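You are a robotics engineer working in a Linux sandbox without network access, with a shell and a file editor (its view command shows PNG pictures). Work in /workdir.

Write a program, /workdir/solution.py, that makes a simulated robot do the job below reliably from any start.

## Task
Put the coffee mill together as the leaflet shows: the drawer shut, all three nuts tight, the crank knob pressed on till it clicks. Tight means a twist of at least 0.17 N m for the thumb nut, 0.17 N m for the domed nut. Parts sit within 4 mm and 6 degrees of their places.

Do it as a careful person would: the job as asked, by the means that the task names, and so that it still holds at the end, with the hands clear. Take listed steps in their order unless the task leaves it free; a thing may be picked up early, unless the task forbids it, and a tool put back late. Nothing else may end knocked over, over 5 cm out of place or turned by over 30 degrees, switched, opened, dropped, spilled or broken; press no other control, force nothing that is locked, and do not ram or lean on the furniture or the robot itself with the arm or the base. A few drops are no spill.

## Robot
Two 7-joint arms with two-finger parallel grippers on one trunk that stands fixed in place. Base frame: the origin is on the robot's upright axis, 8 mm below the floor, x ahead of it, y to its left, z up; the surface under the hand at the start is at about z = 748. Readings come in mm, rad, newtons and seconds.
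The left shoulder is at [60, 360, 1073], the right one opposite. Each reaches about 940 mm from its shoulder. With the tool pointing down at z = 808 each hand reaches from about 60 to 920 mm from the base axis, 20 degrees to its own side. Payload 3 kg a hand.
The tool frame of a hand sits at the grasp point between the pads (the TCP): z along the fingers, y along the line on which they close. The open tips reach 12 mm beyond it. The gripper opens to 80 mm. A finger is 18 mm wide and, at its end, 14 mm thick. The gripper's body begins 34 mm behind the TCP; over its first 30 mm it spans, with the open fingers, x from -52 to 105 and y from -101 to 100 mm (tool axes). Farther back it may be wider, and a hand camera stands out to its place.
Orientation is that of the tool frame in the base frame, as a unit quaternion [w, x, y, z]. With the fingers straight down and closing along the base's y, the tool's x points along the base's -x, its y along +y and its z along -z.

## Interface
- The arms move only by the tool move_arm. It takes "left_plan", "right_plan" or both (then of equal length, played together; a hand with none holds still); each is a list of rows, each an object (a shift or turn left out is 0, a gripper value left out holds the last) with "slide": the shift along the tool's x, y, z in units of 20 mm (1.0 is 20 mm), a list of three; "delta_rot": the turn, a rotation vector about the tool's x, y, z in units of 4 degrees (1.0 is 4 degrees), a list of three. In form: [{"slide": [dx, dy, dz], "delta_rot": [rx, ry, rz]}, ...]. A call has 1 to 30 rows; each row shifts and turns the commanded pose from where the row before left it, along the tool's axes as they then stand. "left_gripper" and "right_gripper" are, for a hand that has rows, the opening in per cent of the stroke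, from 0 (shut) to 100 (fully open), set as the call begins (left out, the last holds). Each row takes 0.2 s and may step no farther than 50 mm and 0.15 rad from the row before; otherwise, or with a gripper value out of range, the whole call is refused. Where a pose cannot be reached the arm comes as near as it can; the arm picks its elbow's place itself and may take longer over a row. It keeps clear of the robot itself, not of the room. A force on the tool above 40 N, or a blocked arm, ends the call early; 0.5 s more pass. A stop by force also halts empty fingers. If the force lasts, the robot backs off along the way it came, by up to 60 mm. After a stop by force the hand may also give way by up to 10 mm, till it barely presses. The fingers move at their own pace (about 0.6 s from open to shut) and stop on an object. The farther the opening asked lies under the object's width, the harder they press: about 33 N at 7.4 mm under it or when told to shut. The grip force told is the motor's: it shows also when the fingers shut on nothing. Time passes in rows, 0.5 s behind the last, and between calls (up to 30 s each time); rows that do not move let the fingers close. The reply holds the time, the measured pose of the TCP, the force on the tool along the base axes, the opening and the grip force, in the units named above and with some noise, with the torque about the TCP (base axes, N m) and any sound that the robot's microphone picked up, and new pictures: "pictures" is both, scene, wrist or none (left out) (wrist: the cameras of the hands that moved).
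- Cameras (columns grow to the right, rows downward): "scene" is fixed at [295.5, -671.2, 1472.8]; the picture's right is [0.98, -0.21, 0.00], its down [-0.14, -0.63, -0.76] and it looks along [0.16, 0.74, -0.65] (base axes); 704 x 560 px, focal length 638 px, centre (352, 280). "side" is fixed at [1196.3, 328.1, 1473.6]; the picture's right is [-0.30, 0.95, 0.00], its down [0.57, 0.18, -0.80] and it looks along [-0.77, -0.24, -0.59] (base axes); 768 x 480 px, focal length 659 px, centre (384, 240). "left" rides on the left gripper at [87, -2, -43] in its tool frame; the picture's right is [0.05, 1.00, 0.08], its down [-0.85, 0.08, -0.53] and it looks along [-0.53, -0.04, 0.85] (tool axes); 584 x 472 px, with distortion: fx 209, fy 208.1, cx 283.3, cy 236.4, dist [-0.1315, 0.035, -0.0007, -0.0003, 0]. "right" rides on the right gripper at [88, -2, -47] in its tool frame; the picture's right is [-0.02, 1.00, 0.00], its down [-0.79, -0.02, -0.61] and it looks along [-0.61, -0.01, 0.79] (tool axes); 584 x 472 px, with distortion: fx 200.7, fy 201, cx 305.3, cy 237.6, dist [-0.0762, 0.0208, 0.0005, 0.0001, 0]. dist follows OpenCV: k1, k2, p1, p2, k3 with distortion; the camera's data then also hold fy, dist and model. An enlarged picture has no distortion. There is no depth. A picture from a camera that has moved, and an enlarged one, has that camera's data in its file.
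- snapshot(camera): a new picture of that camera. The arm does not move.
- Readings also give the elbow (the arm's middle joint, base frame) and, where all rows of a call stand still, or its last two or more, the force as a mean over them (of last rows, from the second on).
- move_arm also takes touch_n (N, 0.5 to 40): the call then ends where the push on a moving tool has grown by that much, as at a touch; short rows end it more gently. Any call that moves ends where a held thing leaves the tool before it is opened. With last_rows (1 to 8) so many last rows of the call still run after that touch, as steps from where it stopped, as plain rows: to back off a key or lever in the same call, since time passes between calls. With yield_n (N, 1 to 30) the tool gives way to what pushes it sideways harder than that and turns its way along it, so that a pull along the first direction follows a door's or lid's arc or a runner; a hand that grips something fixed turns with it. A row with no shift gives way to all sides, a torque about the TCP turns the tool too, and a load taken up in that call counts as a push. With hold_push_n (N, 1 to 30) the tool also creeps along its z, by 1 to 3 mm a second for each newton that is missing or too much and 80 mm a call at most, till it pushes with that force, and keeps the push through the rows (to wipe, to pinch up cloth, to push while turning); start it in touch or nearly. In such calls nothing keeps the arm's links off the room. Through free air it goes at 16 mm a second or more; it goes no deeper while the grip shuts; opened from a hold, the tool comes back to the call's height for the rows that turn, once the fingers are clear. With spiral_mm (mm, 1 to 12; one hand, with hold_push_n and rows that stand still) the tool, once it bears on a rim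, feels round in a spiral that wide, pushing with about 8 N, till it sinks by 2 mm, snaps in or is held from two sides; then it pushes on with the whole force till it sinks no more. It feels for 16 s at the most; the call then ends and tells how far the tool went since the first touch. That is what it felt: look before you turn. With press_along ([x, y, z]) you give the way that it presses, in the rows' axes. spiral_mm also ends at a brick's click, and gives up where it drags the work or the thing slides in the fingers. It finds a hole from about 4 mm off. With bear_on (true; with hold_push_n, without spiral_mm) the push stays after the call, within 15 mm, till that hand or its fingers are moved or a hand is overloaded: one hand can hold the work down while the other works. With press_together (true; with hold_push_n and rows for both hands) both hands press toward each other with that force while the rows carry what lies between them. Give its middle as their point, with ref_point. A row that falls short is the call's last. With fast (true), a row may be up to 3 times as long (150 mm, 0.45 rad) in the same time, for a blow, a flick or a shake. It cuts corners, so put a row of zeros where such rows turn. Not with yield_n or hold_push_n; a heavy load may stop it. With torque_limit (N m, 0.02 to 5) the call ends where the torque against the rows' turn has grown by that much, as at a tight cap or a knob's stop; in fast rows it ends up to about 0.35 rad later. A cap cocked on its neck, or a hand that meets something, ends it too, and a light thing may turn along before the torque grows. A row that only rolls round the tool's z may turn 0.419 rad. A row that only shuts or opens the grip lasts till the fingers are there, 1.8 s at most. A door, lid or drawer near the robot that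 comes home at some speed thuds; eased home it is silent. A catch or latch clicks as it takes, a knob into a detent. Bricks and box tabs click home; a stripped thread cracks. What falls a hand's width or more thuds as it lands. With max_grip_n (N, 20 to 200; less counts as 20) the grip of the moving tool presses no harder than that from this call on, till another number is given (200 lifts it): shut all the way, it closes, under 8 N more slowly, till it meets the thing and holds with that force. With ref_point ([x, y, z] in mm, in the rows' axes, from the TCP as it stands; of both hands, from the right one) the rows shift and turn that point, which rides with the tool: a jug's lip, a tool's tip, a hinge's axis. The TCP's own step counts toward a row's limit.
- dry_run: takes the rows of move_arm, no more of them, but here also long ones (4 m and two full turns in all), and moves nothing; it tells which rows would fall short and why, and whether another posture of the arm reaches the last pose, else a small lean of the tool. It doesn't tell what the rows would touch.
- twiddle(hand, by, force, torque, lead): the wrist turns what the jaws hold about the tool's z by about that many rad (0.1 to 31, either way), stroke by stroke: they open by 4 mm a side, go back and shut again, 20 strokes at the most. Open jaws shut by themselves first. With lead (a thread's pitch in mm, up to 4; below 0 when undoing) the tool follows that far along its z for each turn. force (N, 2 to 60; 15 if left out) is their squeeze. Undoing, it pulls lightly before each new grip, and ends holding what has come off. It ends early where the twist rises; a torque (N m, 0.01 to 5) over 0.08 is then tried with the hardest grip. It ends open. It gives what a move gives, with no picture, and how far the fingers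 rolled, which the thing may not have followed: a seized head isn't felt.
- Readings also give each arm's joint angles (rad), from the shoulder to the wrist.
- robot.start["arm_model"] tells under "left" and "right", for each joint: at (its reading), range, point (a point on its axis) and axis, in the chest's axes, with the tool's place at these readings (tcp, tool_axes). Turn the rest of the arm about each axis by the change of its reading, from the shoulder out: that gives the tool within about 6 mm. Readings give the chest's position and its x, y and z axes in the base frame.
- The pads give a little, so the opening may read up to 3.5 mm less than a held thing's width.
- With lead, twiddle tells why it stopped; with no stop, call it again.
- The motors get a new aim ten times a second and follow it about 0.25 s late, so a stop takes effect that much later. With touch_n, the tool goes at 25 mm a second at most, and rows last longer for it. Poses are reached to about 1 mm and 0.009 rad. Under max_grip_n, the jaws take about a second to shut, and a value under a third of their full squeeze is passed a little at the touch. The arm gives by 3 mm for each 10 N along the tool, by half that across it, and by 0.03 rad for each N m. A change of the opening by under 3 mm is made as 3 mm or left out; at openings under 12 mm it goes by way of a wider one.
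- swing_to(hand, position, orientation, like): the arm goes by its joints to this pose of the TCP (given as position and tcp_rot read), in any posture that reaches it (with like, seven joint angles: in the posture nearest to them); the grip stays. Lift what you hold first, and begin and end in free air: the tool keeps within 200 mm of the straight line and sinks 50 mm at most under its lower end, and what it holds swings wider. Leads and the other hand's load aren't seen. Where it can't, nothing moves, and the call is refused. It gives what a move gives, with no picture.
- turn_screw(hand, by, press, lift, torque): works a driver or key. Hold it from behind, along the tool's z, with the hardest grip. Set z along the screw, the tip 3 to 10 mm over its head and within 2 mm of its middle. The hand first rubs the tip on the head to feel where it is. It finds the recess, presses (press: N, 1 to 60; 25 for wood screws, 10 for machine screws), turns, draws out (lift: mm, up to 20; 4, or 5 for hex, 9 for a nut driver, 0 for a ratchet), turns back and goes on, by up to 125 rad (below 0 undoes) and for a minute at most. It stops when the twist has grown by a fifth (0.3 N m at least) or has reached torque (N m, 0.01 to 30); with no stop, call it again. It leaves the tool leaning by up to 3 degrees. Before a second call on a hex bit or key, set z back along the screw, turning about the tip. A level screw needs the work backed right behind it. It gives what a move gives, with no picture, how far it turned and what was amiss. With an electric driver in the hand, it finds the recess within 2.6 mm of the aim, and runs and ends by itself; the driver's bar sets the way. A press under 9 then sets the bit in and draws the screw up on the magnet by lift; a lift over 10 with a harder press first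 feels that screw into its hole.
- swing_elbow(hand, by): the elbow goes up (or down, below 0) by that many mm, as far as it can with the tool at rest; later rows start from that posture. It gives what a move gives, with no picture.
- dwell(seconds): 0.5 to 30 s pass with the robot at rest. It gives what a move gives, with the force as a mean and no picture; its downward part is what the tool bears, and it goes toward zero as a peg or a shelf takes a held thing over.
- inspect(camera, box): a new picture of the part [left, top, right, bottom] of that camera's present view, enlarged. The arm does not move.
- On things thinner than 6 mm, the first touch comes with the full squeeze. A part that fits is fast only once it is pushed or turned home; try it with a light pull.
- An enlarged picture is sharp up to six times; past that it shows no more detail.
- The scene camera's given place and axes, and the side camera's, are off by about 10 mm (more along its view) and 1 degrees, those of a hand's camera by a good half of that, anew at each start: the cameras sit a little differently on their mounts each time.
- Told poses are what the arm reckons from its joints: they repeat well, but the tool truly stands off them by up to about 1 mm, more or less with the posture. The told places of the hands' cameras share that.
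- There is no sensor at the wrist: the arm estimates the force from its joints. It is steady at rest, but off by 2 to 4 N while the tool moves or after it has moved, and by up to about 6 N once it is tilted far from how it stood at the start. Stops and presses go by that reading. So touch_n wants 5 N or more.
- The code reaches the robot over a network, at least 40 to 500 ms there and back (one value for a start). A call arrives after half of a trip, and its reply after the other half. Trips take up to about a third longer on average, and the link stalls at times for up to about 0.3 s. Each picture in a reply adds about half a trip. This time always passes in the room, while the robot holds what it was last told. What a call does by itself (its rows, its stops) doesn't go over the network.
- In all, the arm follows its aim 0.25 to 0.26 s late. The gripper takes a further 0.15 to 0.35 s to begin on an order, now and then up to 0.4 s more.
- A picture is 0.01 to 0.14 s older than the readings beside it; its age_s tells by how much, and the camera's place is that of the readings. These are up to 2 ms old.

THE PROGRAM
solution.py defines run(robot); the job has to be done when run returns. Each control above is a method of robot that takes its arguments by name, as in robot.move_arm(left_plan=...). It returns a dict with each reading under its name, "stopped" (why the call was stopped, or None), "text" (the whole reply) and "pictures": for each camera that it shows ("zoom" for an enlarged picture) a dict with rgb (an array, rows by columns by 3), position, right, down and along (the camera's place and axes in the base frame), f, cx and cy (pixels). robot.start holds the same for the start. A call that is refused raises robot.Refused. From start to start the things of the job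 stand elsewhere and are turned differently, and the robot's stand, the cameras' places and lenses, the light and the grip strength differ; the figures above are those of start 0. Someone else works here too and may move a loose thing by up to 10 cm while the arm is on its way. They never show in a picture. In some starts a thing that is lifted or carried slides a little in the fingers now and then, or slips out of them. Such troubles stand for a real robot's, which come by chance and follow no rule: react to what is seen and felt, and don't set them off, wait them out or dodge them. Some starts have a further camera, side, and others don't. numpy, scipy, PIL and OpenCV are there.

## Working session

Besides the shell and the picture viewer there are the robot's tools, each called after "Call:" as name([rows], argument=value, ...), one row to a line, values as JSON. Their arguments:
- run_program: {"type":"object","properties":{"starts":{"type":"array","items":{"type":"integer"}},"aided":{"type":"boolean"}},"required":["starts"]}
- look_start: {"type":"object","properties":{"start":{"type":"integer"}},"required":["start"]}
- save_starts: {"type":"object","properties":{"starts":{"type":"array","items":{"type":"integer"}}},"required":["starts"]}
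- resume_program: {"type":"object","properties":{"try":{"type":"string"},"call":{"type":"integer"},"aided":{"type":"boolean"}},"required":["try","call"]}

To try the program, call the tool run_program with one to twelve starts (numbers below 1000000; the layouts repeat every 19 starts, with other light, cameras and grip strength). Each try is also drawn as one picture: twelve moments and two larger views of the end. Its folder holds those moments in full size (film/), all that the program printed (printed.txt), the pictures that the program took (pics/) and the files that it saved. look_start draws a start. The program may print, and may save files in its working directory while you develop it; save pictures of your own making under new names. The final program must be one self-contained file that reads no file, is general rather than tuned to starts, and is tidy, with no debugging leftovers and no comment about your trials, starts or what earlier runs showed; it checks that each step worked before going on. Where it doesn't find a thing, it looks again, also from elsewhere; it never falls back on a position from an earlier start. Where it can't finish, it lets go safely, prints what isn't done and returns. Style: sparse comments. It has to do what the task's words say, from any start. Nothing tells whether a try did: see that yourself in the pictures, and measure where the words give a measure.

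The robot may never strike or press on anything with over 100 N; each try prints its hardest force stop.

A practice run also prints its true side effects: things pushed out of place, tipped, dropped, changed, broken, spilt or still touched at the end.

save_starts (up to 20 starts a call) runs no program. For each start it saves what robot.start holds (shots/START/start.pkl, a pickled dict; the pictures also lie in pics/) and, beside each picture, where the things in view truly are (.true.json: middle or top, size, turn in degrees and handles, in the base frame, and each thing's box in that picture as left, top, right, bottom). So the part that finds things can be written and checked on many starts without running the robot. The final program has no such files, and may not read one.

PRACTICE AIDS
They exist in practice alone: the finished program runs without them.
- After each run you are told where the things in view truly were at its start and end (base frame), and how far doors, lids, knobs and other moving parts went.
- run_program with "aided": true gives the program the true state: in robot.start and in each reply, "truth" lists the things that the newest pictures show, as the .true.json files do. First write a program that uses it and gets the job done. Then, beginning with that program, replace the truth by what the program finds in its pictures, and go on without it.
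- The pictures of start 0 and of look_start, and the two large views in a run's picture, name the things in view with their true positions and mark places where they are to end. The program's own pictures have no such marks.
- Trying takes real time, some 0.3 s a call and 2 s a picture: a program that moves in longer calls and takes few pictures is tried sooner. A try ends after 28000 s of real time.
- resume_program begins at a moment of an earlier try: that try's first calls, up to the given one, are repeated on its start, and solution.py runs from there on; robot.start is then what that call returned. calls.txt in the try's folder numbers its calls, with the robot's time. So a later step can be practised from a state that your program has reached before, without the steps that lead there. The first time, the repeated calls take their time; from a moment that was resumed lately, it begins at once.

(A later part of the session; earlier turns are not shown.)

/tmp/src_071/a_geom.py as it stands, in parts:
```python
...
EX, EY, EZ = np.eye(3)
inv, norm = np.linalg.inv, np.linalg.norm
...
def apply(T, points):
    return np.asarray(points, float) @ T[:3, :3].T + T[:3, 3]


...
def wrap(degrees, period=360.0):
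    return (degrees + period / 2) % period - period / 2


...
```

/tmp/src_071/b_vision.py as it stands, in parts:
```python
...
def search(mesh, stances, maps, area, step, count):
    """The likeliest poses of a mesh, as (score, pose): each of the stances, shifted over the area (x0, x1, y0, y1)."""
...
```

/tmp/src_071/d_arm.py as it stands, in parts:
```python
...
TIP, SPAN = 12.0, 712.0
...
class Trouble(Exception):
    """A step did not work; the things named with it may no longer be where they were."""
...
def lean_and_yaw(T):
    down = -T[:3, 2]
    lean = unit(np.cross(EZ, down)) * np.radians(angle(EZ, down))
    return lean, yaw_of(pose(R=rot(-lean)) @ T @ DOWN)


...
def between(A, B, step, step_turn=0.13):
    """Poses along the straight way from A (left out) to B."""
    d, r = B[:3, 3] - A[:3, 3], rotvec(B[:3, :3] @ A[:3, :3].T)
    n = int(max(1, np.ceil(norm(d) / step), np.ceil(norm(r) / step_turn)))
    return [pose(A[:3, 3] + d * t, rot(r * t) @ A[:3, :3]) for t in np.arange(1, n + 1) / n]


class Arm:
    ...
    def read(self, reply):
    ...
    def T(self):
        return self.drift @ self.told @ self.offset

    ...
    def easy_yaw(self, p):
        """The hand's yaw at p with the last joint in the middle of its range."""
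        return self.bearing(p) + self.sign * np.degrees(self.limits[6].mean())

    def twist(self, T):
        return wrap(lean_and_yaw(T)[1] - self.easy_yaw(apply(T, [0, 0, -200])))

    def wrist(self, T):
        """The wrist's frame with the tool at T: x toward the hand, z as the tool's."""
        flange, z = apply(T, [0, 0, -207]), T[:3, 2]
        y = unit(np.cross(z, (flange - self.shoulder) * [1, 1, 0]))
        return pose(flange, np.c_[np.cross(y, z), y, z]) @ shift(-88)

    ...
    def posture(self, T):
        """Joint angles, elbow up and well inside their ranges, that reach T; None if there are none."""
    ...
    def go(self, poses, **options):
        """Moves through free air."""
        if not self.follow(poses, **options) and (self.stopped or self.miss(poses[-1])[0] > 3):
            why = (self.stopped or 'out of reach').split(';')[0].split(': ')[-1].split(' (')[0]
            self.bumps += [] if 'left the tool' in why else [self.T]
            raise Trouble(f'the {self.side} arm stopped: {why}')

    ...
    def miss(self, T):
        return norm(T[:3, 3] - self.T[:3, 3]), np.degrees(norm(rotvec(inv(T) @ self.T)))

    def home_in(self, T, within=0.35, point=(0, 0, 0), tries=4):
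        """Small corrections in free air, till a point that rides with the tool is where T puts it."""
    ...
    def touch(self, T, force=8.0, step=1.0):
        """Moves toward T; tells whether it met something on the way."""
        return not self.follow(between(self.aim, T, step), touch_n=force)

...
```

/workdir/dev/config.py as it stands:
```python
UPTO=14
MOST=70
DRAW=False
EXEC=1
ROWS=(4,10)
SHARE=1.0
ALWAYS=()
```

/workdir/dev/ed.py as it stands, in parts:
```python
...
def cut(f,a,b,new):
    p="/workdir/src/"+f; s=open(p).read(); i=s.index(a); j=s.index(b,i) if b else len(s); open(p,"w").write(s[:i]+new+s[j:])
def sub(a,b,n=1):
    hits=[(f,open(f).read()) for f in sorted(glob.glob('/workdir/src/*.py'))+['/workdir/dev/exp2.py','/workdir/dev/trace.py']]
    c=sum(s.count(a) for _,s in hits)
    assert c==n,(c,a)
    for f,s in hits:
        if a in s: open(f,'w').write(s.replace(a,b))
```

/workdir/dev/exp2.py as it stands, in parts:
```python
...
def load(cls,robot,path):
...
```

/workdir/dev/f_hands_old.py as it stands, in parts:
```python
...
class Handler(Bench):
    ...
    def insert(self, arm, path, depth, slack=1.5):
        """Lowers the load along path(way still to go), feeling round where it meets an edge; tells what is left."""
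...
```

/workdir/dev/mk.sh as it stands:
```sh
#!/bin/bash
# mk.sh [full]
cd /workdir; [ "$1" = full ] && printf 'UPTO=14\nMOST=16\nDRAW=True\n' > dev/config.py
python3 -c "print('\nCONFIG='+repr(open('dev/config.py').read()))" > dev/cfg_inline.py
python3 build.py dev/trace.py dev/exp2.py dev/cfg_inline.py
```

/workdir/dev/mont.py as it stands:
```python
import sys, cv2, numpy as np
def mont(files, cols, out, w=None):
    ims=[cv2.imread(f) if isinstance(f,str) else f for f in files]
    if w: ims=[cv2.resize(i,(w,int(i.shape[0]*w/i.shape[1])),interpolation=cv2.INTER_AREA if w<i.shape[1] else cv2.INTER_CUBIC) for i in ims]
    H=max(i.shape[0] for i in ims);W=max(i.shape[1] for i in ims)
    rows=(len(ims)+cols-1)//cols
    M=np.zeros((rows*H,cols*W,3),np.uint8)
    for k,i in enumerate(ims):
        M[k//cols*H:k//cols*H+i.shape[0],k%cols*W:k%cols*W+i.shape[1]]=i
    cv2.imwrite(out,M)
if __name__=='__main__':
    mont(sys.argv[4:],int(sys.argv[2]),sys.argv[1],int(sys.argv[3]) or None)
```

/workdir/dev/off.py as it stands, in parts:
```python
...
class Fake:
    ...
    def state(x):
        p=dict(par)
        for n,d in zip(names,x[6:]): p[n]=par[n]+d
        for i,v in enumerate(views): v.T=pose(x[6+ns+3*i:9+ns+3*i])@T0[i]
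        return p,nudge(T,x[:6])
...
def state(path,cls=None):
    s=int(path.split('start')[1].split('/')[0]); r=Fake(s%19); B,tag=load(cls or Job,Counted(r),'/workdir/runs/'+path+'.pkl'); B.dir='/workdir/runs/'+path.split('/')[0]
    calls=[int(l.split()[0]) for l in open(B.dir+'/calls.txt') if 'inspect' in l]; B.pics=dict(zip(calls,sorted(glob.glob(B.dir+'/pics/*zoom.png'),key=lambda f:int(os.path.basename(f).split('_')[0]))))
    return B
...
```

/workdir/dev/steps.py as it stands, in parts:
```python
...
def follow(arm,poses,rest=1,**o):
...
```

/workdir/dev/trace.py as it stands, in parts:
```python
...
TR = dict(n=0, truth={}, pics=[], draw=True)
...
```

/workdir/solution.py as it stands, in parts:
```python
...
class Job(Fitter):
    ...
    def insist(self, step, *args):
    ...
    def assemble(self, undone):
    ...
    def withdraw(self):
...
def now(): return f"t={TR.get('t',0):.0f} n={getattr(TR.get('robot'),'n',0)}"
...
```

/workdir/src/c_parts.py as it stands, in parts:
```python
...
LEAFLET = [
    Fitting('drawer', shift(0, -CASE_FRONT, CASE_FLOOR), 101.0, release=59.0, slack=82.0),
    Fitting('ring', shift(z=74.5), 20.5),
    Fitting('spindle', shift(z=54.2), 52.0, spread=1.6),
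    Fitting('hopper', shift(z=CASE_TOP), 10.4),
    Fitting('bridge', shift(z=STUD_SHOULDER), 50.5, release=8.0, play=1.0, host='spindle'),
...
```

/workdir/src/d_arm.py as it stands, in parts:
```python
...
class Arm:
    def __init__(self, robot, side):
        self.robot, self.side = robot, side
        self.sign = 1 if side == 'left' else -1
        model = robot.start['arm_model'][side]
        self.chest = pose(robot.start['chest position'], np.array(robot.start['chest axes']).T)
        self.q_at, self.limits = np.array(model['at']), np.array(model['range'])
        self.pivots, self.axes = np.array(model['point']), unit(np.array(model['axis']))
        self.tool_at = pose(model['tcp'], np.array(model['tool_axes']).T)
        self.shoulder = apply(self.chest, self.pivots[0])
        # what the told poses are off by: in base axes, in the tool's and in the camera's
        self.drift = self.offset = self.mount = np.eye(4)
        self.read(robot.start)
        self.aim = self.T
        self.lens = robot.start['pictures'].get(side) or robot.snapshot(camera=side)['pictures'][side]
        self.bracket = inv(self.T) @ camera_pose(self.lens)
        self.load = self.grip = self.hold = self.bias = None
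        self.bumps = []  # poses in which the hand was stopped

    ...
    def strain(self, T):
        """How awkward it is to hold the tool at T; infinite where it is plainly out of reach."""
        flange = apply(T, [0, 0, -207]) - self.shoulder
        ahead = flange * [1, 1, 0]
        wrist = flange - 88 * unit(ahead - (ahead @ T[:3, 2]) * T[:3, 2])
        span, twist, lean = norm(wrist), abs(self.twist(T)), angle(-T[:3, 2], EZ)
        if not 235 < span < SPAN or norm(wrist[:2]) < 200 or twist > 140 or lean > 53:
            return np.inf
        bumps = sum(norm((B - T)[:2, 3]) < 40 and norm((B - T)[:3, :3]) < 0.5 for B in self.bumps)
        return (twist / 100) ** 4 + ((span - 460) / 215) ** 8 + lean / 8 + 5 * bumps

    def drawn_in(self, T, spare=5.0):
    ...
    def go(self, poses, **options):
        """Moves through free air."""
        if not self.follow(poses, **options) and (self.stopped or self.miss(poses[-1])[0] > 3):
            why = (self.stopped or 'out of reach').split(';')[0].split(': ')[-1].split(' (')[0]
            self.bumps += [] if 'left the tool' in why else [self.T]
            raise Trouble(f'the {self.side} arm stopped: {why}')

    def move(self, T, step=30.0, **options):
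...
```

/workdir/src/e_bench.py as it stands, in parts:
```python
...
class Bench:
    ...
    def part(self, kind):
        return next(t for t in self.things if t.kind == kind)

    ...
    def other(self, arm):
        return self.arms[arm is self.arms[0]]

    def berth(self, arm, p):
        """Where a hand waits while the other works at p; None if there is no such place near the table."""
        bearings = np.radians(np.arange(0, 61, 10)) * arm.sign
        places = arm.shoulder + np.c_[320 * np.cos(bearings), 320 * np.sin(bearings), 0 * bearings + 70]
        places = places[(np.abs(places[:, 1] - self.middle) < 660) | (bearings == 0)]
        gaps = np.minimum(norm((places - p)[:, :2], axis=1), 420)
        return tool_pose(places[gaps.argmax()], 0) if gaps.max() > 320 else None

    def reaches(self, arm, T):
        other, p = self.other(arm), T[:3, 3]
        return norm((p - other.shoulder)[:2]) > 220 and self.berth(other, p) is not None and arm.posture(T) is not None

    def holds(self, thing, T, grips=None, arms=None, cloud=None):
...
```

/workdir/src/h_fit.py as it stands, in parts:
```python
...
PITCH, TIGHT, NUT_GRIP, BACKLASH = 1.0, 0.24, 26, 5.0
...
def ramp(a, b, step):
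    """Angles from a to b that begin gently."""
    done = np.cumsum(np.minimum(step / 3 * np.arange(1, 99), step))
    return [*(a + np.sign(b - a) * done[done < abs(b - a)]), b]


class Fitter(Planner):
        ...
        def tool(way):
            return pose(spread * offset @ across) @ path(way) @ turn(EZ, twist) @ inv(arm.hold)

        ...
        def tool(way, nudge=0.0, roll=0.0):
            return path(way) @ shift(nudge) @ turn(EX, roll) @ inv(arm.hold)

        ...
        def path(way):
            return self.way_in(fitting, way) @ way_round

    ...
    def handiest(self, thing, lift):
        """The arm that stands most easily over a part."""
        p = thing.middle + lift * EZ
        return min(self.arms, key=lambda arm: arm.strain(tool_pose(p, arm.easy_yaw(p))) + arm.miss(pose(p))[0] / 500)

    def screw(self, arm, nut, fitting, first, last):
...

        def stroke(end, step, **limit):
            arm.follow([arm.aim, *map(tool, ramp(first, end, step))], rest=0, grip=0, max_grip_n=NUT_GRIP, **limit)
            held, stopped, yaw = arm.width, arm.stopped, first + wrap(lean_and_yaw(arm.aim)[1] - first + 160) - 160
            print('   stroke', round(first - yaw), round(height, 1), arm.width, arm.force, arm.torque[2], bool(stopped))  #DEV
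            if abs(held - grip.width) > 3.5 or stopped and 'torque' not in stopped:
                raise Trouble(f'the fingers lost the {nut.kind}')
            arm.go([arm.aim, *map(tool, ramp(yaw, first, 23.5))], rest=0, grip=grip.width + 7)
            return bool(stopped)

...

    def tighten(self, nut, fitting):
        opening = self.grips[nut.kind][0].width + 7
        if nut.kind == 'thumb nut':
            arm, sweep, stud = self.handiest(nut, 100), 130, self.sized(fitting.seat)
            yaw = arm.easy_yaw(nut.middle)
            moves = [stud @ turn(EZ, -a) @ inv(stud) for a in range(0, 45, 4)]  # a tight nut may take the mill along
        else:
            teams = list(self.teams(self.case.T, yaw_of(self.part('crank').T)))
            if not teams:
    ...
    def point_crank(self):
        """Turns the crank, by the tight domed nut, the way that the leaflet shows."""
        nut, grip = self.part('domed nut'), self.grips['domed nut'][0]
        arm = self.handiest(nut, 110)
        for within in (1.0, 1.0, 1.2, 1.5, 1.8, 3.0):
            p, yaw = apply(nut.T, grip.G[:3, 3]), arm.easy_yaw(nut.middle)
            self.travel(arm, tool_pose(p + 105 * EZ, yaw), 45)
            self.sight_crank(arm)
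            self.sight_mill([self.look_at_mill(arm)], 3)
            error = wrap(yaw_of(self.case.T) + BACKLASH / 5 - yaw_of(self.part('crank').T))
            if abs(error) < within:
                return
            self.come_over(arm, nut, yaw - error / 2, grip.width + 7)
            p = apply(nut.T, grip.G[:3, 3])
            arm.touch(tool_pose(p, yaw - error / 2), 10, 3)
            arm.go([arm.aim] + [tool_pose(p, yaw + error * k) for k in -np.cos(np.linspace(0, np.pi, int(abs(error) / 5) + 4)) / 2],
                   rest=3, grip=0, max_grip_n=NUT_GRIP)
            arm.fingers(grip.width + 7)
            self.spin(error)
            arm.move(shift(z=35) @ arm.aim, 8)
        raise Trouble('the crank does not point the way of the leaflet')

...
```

```bash
cd /workdir && cat dev/t_plan.py dev/off.py dev/par.sh | cut -c1-240
```

```text
exec(open('/workdir/dev/off.py').read())
class P(Planner):
    def take(s,thing,hold,lift=0): s.log.append(f"{thing.kind[:3]}{hold.arm.side[0].upper()}{hold.cost:.0f}")
    def carry(s,thing,pick,place):
        s.take(thing,pick); s.log[-1]='['+s.log[-1]+f'>{place.cost:.0f}]'; m=thing.middle; thing.T=place.T; s.ex.append((np.array([m,thing.middle]),(0,160,0)))
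    def slide_case(s,site,h): s.take(s.case,h); s.case.T=site
    def shove(s,t): return False
W={s:world(s,P) for s in range(19)}
def hull(t): return cv2.convexHull(np.float32(apply(t.T,t.mesh.V)[:,:2]))
def synth(seed):
    if seed<100: return world(seed,P)
    r=np.random.default_rng(seed); B=world(seed%19,P); done=[t for t in B.things if t.kind in('case','leaflet')]
    B.case.T=B.case.T@turn(EZ,r.uniform(0,360)*(r.random()<.5))
    for t in B.things:
        if t in done: continue
        tree=cKDTree(np.vstack([d.cloud()[:,:2] for d in done]))
        while True:
            O=W[r.integers(19)]; os_=[o for o in O.things if o.kind==t.kind]
            if not os_: continue
            o=os_[r.integers(len(os_))]; dy=B.part('leaflet').middle[1]-O.part('leaflet').middle[1]
            if abs(dy)>130: continue
            p=o.middle[:2]+[0,dy]+r.normal(0,25,2)
            t.T=shift(*p)@turn(EZ,r.uniform(0,360))@shift(*-t.middle[:2])@t.T
            if t.kind=='bridge': break
            if t.kind=='rest':
                b=B.part('bridge'); b.T=t.T@inv(o.T)@O.part('bridge').T
                if tree.query(b.cloud()[:,:2])[0].min()<14: continue
            if tree.query(t.cloud()[:,:2])[0].min()>14 and 320<p[0]<860 and min(norm(a.shoulder[:2]-p) for a in B.arms)<775: break
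        if t.kind=='rest': done.append(b)
        if t.kind!='bridge': done.append(t)
    return B
import builtins
for s in (eval(sys.argv[2]) if len(sys.argv)>2 else ALL)[int(sys.argv[1])::2]:
    B=synth(s); B0=synth(s); B.log=[]; B.ex=[]; t0=time.time(); t1=t0; notes=[]
    print=lambda *a: notes.append(str(a[1])[9:]) if a[0]=='  rehearsal:' else None
    B.ground=cv2.convexHull(np.float32(B.cloud()[:,:2])); B.middle=B.case.T[1,3]-50
    try:
        B.make_room(); t1=time.time(); B.log.append('|')
        B.ex+=[(apply(B.site,oblong(-74,74,-66,66,0)),(255,0,255)),(apply(B.site,oblong(-47,47,-208,-66,0)),(255,0,255))]
        for f in LEAFLET if notes else []:
            t=B.next_part(f); h=B.fetch(t,f); B.log.pop(); t.T=B.on_case(f.seat); t.seated=True
    except Trouble as e: B.log.append('FAIL '+str(e))
    builtins.print(s,' '.join(B.log),round(t1-t0),{n:notes.count(n) for n in notes} or '',flush=True); cv2.imwrite(f'/workdir/v/p{s:02d}.png',topview(B0,str(s),extra=B.ex))
import glob,pickle,sys
for f in sorted(glob.glob('/workdir/src/*.py'))+['/workdir/dev/trace.py','/workdir/dev/exp2.py']: exec(compile(open(f).read(),f,'exec'))
TR['draw']=False
sys.path.insert(0,'/workdir/dev')
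from mont import mont
class Fake:
    Refused=KeyError
    def __init__(s,n): s.start=pickle.load(open(f'/workdir/shots/{n}/start.pkl','rb'))
import json
def pic(f):
    d=json.load(open(f.rsplit('.',1)[0]+'.json')); d['rgb']=cv2.imread(f.rsplit('.',1)[0]+'.png')[...,::-1].copy(); return d
M0=pickle.load(open('/workdir/dev/case0.pkl','rb'))[2]
def shapefit(build,par,T,views,reaches,free=None,pprior=(1,1,.01,.01,.01,1),sprior=1.5,vprior=.1,others=()):
    names=[n for n in par if free is None or n in free]; ns=len(names); nv=len(views)
    x=np.zeros(6+ns+3*nv); prior=np.r_[pprior,[sprior]*ns,[vprior]*3*nv]; T0=[v.T for v in views]
    def state(x):
        p=dict(par)
        for n,d in zip(names,x[6:]): p[n]=par[n]+d
        for i,v in enumerate(views): v.T=pose(x[6+ns+3*i:9+ns+3*i])@T0[i]
        return p,nudge(T,x[:6])
    for reach in reaches:
        p,Tn=state(x); ms=[Match(build(**p),Tn,v,[*others,*v.blockers],reach) for v in views]
        def place(x):
            p,Tn=state(x); V=build(**p).V
            return [a.across(a.view.project(apply(Tn,V[a.source[0][:,0]]*(1-a.source[1])+V[a.source[0][:,1]]*a.source[1]))) for a in ms]
        x=settle(ms,place,x,prior,[reach/2,reach/3.5])
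    q=[round(float(a.pull(b,1.2)[1].mean()),2) for a,b in zip(ms,place(x))]
    p,Tn=state(x); print({k:round(float(v),2) for k,v in p.items()},ps(Tn),q)
    return p,Tn
def show(views,solids,cols=3,w=520,others=()): mont([np.ascontiguousarray(draw(v,solids,others)[::-1,::-1]) for v in views],cols,'/workdir/v/a.png',w)
def survey(s):
    d=sorted(glob.glob(f'/workdir/runs/*_start{s}/survey.pkl'))[-1]; LOG,TRU,start=pickle.load(open(d,'rb'))
    fs=sorted(glob.glob(d.replace('survey.pkl','pics/*zoom.png'))); assert len(fs)==len(LOG)
    class R: pass
    r=R(); r.start=start
    T={(t['name'],tuple(t['centre'])):t for l in TRU.values() for t in l}
    return r,[(*l,pic(f)) for l,f in zip(LOG,fs)],list(T.values())
ALL=[*range(19),25]

KIND={'mill case':'case','grounds drawer':'drawer','burr ring':'ring','burr spindle':'spindle','bean hopper':'hopper','bridge bar':'bridge','half lid':'lid','spacer sleeve':'sleeve','crank arm':'crank','crank knob':'knob','parts rest':'rest
def truths(s,TRU):
    import layouts
    out=[]
    for t in TRU+sum((layouts.things(k) for k in (s,s%19,s%19+19)),[]):
        k='leaflet' if 'leaf' in t['name'] else KIND.get(t['name'],t['name'])
        if not any(o['kind']==k and norm(np.subtract(o['centre'],t['centre'])[:2])<12 for o in out): out.append({**t,'kind':k})
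    return out
def staged(s,cls=None,cal=True):
    r,L,TRU=survey(s); B=(cls or Survey)(r); AR={a.side:a for a in B.arms}
    if cal:
        T,sc,E=pickle.load(open(f'/workdir/dev/cal_{s}.pkl','rb')); B.set_scale(sc); B.case=Thing('case',B.meshes['case'],T); B.things=[B.case]; B.table=T[2,3]
        for a,e in zip(B.arms,E): a.drift,a.offset,a.mount=e
    V=[(l[0],AR[l[1]],AR[l[1]].view(l[4],l[2],l[3])) for l in L]; S=[v for v in V if v[0]=='scan']
    return B,V,[(S[k][1],[v[2] for v in S[k:k+6]]) for k in range(0,len(S),6)],truths(s,TRU)
def world(s,cls):
    r=Fake(s); B=cls(r)
    T,sc,E=pickle.load(open(f'/workdir/dev/cal_{s}.pkl','rb')); B.set_scale(sc); B.table=T[2,3]
    B.things=[Thing(k,B.meshes[k] if m is None else Mesh(*m),T) for k,m,T in pickle.load(open(f'/workdir/dev/world_{s}.pkl','rb'))]; B.case=B.things[0]
    return B
def topview(B,title='',k=.36,extra=()):
    im=np.full((int(780*k),int(1250*k),3),255,np.uint8); px=lambda P:np.c_[(730-P[:,1])*k,(1000-P[:,0])*k].astype(np.int32)
    for a in B.arms:
        for r in (400,700): cv2.circle(im,tuple(px(a.shoulder[None])[0].tolist()),int(r*k),(230,230,230))
    for t in B.things:
        cv2.polylines(im,[cv2.convexHull(px(apply(t.T,t.mesh.V)))],True,(0,0,0)); cv2.putText(im,t.kind[:2],tuple((px(t.middle[None])[0]+[-7,3]).tolist()),0,.35,(255,0,0))
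    cv2.polylines(im,[px(apply(B.case.T,oblong(-48,48,-195,-66,0)))],True,(0,0,255))
    for P,c in extra: cv2.polylines(im,[px(P)],True,c)
    cv2.putText(im,title,(5,16),0,.5,(0,0,200),1); cv2.rectangle(im,(0,0),im.shape[1::-1],0)
    return im
def state(path,cls=None):
    s=int(path.split('start')[1].split('/')[0]); r=Fake(s%19); B,tag=load(cls or Job,Counted(r),'/workdir/runs/'+path+'.pkl'); B.dir='/workdir/runs/'+path.split('/')[0]
    calls=[int(l.split()[0]) for l in open(B.dir+'/calls.txt') if 'inspect' in l]; B.pics=dict(zip(calls,sorted(glob.glob(B.dir+'/pics/*zoom.png'),key=lambda f:int(os.path.basename(f).split('_')[0]))))
    return B
def viewat(B,n,side,width):
    a=B.arms[side=='right']; p=pic(B.pics[n]); return a.view(p,camera_pose(p)@inv(a.bracket),width)
def runpics(name):
    D='/workdir/runs/'+name
    calls=[int(l.split()[0]) for l in open(D+'/calls.txt') if 'inspect' in l]; fs=sorted(glob.glob(D+'/pics/*zoom.png'),key=lambda f:int(os.path.basename(f).split('_')[0]))
    print(len(calls),len(fs)); return dict(zip(calls,fs))
def seeing(pics,p,lo=0,hi=1e9):
    out=[]
    for n,f in pics.items():
        if lo<=n<=hi:
            d=json.load(open(f[:-4]+'.json')); X=apply(inv(camera_pose(d)),p); u=X[:2]/X[2]*d['f']+[d['cx'],d['cy']]
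            if X[2]>0 and 0<u[0]<2*d['cx'] and 0<u[1]<2*d['cy']: out.append((n,round(d['f']/X[2],1),u.round().astype(int)))
    return out
def crops(pics,S,r=45,cols=6,w=250):
    ims=[]
    for n,k,u in S:
        im=cv2.imread(pics[n]); h=int(r*k); im=cv2.getRectSubPix(im,(2*h,2*h),(float(u[0]),float(u[1]))); im=cv2.resize(im,(w,w),interpolation=cv2.INTER_CUBIC)[::-1,::-1].copy(); cv2.putText(im,f'{n} {k}',(4,16),0,.5,(0,0,255),1); ims.appen
    mont(ims,cols,'/workdir/v/a.png',w)
#!/bin/bash
export OMP_NUM_THREADS=1 OPENBLAS_NUM_THREADS=1
python3 $1 0 ${@:2} > /workdir/v/o0.txt 2>&1 & python3 $1 1 ${@:2} > /workdir/v/o1.txt 2>&1; wait; cat /workdir/v/o0.txt /workdir/v/o1.txt
```

```bash
cd /workdir && for r in 047_start101 073_start179; do n=$(grep -n "other arm" runs/$r/log.txt | head -1 | cut -d: -f1); sed -n "$((n-3)),$((n+8))p" runs/$r/log.txt | cut -c1-200; echo; done
cat > /tmp/t.py <<'E'
exec(open('/workdir/dev/off.py').read())
import re
for r in ['074_start155','073_start179','047_start101']:
    L=open(f'/workdir/runs/{r}/log.txt').read()
    i=L.index('other arm'); n=re.search(r'== saved (\d+)',L[i:])[1]
    S=pickle.load(open(f'/workdir/runs/{r}/state_{n}.pkl','rb'))
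    B=state(f'{r}/state_{n}')
    if 'at' not in S: print(r,'no at'); continue
    for a,at in zip(B.arms,S['at']):
        o=B.other(a); T=at[0]
        print(r,a.side,T[:3,3],'elbow',at[2],[round(norm((p-o.shoulder)[:2])) for p in (T[:3,3],apply(T,[0,0,-207]),a.wrist(T)[:3,3],at[2])],a.wrist(T)[:3,3],at[1])
E
python3 /tmp/t.py
```

```text
   > 1161.7 right right hand out of reach, approached as far as the arm can: row 1
  elbow right -122 -121 [ 0.17  0.17  0.47  2.28  1.91  0.13 -2.15] (np.float64(0.9831700823521552), np.float64(0.3798641943952171))
## aside -15 post q [ 0.06  0.53  0.68  1.91  2.07 -0.09 -2.46] nominal [ 0.33  0.44  0.38  1.98  1.91  0.04 -2.18] [ 271. -295. 1314.]
   > 1169.5 left stopped in row 4 (left hand): the arm was blocked (arm near the other arm); the commanded pose is now the measured one
## sw 40 [ 0.2   0.45  0.28  1.74 -0.14  0.98 -1.02] stopped in row 4 (left hand): the arm was blocked (arm near the other arm); the commanded pose is now the measured one
## sw -40 [ 0.02  0.51  0.48  1.75 -0.28  0.94 -2.33] None
   > 1188.8 right right hand out of reach, approached as far as the arm can: row 1
  elbow right -182 -72 [-0.32 -0.8   0.25  2.57  0.18  1.36 -0.19] (np.float64(1.0340639551832105), np.float64(0.19847820387380008))
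  mill [-0.28 -0.17 -0.21] yaw -0.3 tilt 0.0 0.66
  mill [-0.12  0.   -0.13] yaw 0.1 tilt 0.0 0.66
  come over [  0.33   0.22 196.85] yaw 90.8 tilt 0.1 0.68
   > 1199.1 right right hand out of reach, approached as far as the arm can: row 1

  elbow left -119 -54 [-0.11 -0.79 -0.19  2.57 -0.14  1.35 -0.21] (np.float64(0.5581183659305196), np.float64(0.25623408857393887))
  see bridge [170.4   34.5  745.45] yaw 90.3 tilt 14.0 0.33 0.0
  swung left 1.0 [-0.13 -0.79 -0.22  2.57 -0.16  1.35 -0.25] [-1.07 -0.77  0.01  2.57  0.01  1.34 -1.06] [ -17.1  217.9 1357. ] [1.06 0.34] t=1723 n=971
   > 1724.3 right right hand out of reach, approached as far as the arm can: row 4 (row 4: the arm would meet the other arm; short by 9.0 mm and 0.0 rad)
the right arm stopped: out of reach; trying again
!! TROUBLE t=1724 n=972 recover>find_again>find_in>single_out>look_closer>look_at>vantage>travel>fly>cross>go 
== saved 972 (10, None) t=1724 n=972
   > 1732.6 right right hand out of reach, approached as far as the arm can: row 1 (row 1: the arm would meet the other arm; short by 20.0 mm and 0.105 rad)
the right arm stopped: out of reach; trying again
!! TROUBLE t=1733 n=977 recover>find_again>vantage>travel>fly>cross>go 
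== saved 977 (10, None) t=1733 n=977
FAILED t=1733 n=977 Traceback (most recent call last):

074_start155 left [ 218.2  636.1 1142.8] elbow [-107.9  281.9 1342.1] [1009, 1008, 926, 663] [ 174.33  558.99 1349.49] [-0.59 -0.84 -0.35  2.57 -0.27  1.38 -0.77]
074_start155 right [356.6 235.6 855.8] elbow [ 205.1 -124.1 1246.2] [322, 184, 208, 505] [ 202.5   207.95 1017.3 ] [ 0.88  0.78  0.5   1.62 -1.15  1.27 -0.6 ]
073_start179 left [ 219.5  637.4 1142.4] elbow [ -17.1  217.9 1357. ] [1010, 1010, 928, 583] [ 174.66  560.96 1349.13] [-1.07 -0.77  0.01  2.57  0.01  1.34 -1.06]
073_start179 right [169.4 200.8 871.8] elbow [ 142.  -183.  1334.9] [193, 193, 262, 549] [ 152.74  114.8  1078.97] [ 0.96  0.4   0.41  2.14 -0.26  0.66 -0.61]Traceback (most recent call last):
  File "/tmp/t.py", line 5, in <module>
    i=L.index('other arm'); n=re.search(r'== saved (\d+)',L[i:])[1]
                              ~~~~~~~~~~~~~~~~~~~~~~~~~~~~~~~~~~^^^
TypeError: 'NoneType' object is not subscriptable
```

```bash
cd /workdir && rm -rf /tmp/src_074 && cp -r src /tmp/src_074 && cat dev/ed.py && cat > /tmp/e.py <<'E'
import sys; sys.path.insert(0,'/workdir/dev')
from ed import *
sub('''        other, p = self.other(arm), T[:3, 3]
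        return norm((p - other.shoulder)[:2]) > 220 and self.berth(other, p) is not None and arm.posture(T) is not None
''','''        other, points = self.other(arm), [T[:3, 3], *apply(arm.wrist(T), [0 * EX, 88 * EX])]
        return (all(norm((p - other.shoulder)[:2]) > 220 for p in points) and self.berth(other, T[:3, 3]) is not None
                and arm.posture(T) is not None)
''',1)
sub('''        if not self.follow(poses, **options) and (self.stopped or self.miss(poses[-1])[0] > 3):
            why = (self.stopped or 'out of reach').split(';')[0].split(': ')[-1].split(' (')[0]
            self.bumps += [] if 'left the tool' in why else [self.T]
            raise Trouble(f'the {self.side} arm stopped: {why}')
''','''        course = [self.aim, *poses]
        if not self.follow(poses, **options) and (self.stopped or self.miss(poses[-1])[0] > 3):
            why = (self.stopped or 'out of reach').split(';')[0].split(': ')[-1].split(' (')[0]
            self.bumps += [] if 'left the tool' in why else [self.T, poses[-1]]
            if 'the other arm' in self.text:
                self.retrace(course)
            raise Trouble(f'the {self.side} arm stopped: {why}')

    def retrace(self, course):
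        """Goes back a little along the way it came."""
        done = course[:max(np.argmin([self.miss(T)[0] for T in course]), 1)]
        back = [self.aim, *done[:-5:-1]]
        self.follow([T for A, B in zip(back, back[1:]) for T in between(A, B, 15)])
''',1)
sub('''        if not 235 < span < SPAN or norm(wrist[:2]) < 200 or twist > 140 or lean > 53:
            return np.inf
        bumps = sum(norm((B - T)[:2, 3]) < 40 and norm((B - T)[:3, :3]) < 0.5 for B in self.bumps)
        return (twist / 100) ** 4 + ((span - 460) / 215) ** 8 + lean / 8 + 5 * bumps
''','''        if not 235 < span < SPAN or norm(wrist[:2]) < 200 or twist > 140 or lean > 53:
            return np.inf
        bumps = sum(norm((B - T)[:2, 3]) < 40 and norm((B - T)[:3, :3]) < 0.5 for B in self.bumps)
        return (twist / 100) ** 4 + ((span - 460) / 215) ** 8 + lean / 8 + (5 * bumps if bumps < 6 else np.inf)
''',1)
sub("self.bumps = []  # poses in which the hand was stopped","self.bumps = []  # poses in which, or on its way to which, the hand was stopped",1)
cut('h_fit.py','        def stroke(end, step, **limit):','    def tighten(self','''        def twist(yaws, **options):
            arm.follow([arm.aim, *map(tool, yaws)], rest=0, max_grip_n=NUT_GRIP, **options)
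            if abs(arm.width - grip.width) > 3.5 or arm.stopped and 'torque' not in arm.stopped:
                raise Trouble(f'the fingers lost the {nut.kind}')
            return arm.width

        def go_back():
            yaw = first + wrap(lean_and_yaw(arm.aim)[1] - first + 160) - 160
            print('   stroke', round(first - yaw), round(height, 1), arm.width, arm.force, arm.torque[2], bool(arm.stopped))  #DEV
            arm.go([arm.aim, *map(tool, ramp(yaw, first, 23.5))], rest=0, grip=grip.width + 7)

        def stroke(end, step, **limit):
            twist(ramp(first, end, step), grip=0, **limit)
            stopped = bool(arm.stopped)
            go_back()
            return stopped

        def slips():
            """The pads ride over the corners of a nut that turns no more, before the thread is harmed."""
            widths = [twist([first - 3], grip=0)] + [twist([first - by]) for by in range(10, 81, 10)]
            print('   widths', widths)  #DEV
            go_back()
            return (widths - np.minimum.accumulate(widths)).max() > 0.35

        if arm.touch(tool(first), 10, 3) and arm.miss(tool(first))[0] > 2:
            raise Trouble(f'the fingers met something by the {nut.kind}')
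        arm.home_in(tool(first), tries=2)
        while height > -0.4:
            if TR.get('probe') and TR.setdefault('rng', np.random.default_rng(1)).random() < 0.3: print('   free?', slips()); height -= PITCH * 80 / 360; continue  #DEV
            stroke(last, 23.5)
            height -= PITCH * (first - last) / 360
        for _ in range(int(900 / (first - last))):
            if stroke(first - 60, 6, torque_limit=TIGHT) and slips() and slips():
                return True
            stroke(last, 23.5)
        return False

''')
sub('''        arm = self.handiest(nut, 110)
        for within in (1.0, 1.0, 1.2, 1.5, 1.8, 3.0):
            p, yaw = apply(nut.T, grip.G[:3, 3]), arm.easy_yaw(nut.middle)
''','''        arm = self.handiest(nut, 110)
        for turns, within in enumerate((1.0, 1.0, 1.2, 1.5, 1.8, 3.0)):
            p, yaw = apply(nut.T, grip.G[:3, 3]), arm.easy_yaw(nut.middle)
''',1)
sub('''            if abs(error) < within:
                return
''','''            if abs(error) < within:
                return
            if turns and abs(error) > 2.5 * BACKLASH and not self.part('knob').seated:
                self.tighten(nut, LEAFLET[-2])
                raise Trouble('the crank did not follow the domed nut')
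''',1)
E
python3 /tmp/e.py && grep -n "def screw" -A52 src/h_fit.py | tail -42 | cut -c1-150 | head -5
for f in runs/07[34]_start*/log.txt runs/06[0-9]_start*/log.txt; do grep -h "^  crank " $f | awk '{for(i=1;i<=NF;i++) if($i=="yaw"){printf "%s ",$(i+1);break}} END{print ""}'; done | grep . | head -50
```

```text
import glob
def cut(f,a,b,new):
    p="/workdir/src/"+f; s=open(p).read(); i=s.index(a); j=s.index(b,i) if b else len(s); open(p,"w").write(s[:i]+new+s[j:])
def sub(a,b,n=1):
    hits=[(f,open(f).read()) for f in sorted(glob.glob('/workdir/src/*.py'))+['/workdir/dev/exp2.py','/workdir/dev/trace.py']]
    c=sum(s.count(a) for _,s in hits)
    assert c==n,(c,a)
    for f,s in hits:
        if a in s: open(f,'w').write(s.replace(a,b))
363-                raise Trouble(f'the fingers lost the {nut.kind}')
364-            return arm.width
365-
366-        def go_back():
367-            yaw = first + wrap(lean_and_yaw(arm.aim)[1] - first + 160) - 160
75.6 1.1 0.0 
-142.6 -31.3 -8.8 -0.3 
-164.8 -3.4 1.1 1.1 
-136.2 0.3 0.9 
-77.2 0.7 0.8 
-15.9 0.5 -0.1 0.9 
-53.9 -1.5 1.2 0.3 
-122.0 1.1 0.6 
-122.9 -2.9 1.4 0.1 
-13.3 1.2 1.5 
-54.3 1.7 1.6 
-99.9 -0.0 1.2 0.9 
-21.6 0.8 0.9 
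-144.3 0.9 1.6 
-37.8 1.4 1.1 
-15.2 0.6 0.6 
38.1 0.9 1.2 
72.7 1.1 1.4 
-148.3 0.7 0.5 
-162.8 -3.2 2.0 2.0 1.2 
-139.4 0.3 0.5 
-66.0 1.0 1.2 
-40.4 1.2 1.0 
-15.8 0.7 1.2 
-119.5 2.2 1.3 1.3 
-121.6 0.7 0.6 
-13.5 0.9 1.2 
-53.8 -4.4 1.5 1.8 
-100.1 0.0 0.2 
-145.3 1.7 3.2 1.5 
38.8 2.4 0.6 1.3 
75.2 0.7 0.8 
-135.1 0.9 2.2 1.2 
```

```bash
cd /workdir && cp dev/steps.py dev/steps_drops.py && cat > dev/steps.py <<'E'
TR['probe']=True
B.insist(B.make_room); B.assemble(list(LEAFLET)); B.withdraw(); print('DONE',now())
E
printf 'UPTO=14\nMOST=30\nDRAW=False\nEXEC=1\n' > dev/config.py; dev/mk.sh; python3 -c "import ast;ast.parse(open('solution.py').read())"; 
(cd /workdir; timeout 550 dev/par.sh dev/t_plan.py "range(19)" | sort -n > /tmp/plan_new.txt; cat /tmp/plan_new.txt | cut -c1-200)
```

```text
2787 lines
0 [setL7>6] casL1 | 17 
1 [hopL9>9] | 17 
2 [knoR8>6] casL1 | 18 
3 casL1 | 17 
4 [sleL1>1] casL1 | 25 
5 casR1 | 16 
6 [sleR1>1] casL2 | 21 
7 casR4 | 17 
8 [thuR4>3] casR4 | 18 
9 casR1 | 19 
10 | 16 
11 [thuL6>4] | 19 
12 [hopL8>8] | 19 
13 [setL1>1] casL1 | 28 
14 [craR1>1] casR3 | 20 
15 [draR3>4] [sleL2>1] casL1 | 18 
16 [spiL1>1] [knoR12>10] [domR1>1] [thuL1>1] casL1 | 25 
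17 casR1 | 16 
18 [lidL1>1] [setR3>1] | 23 
```

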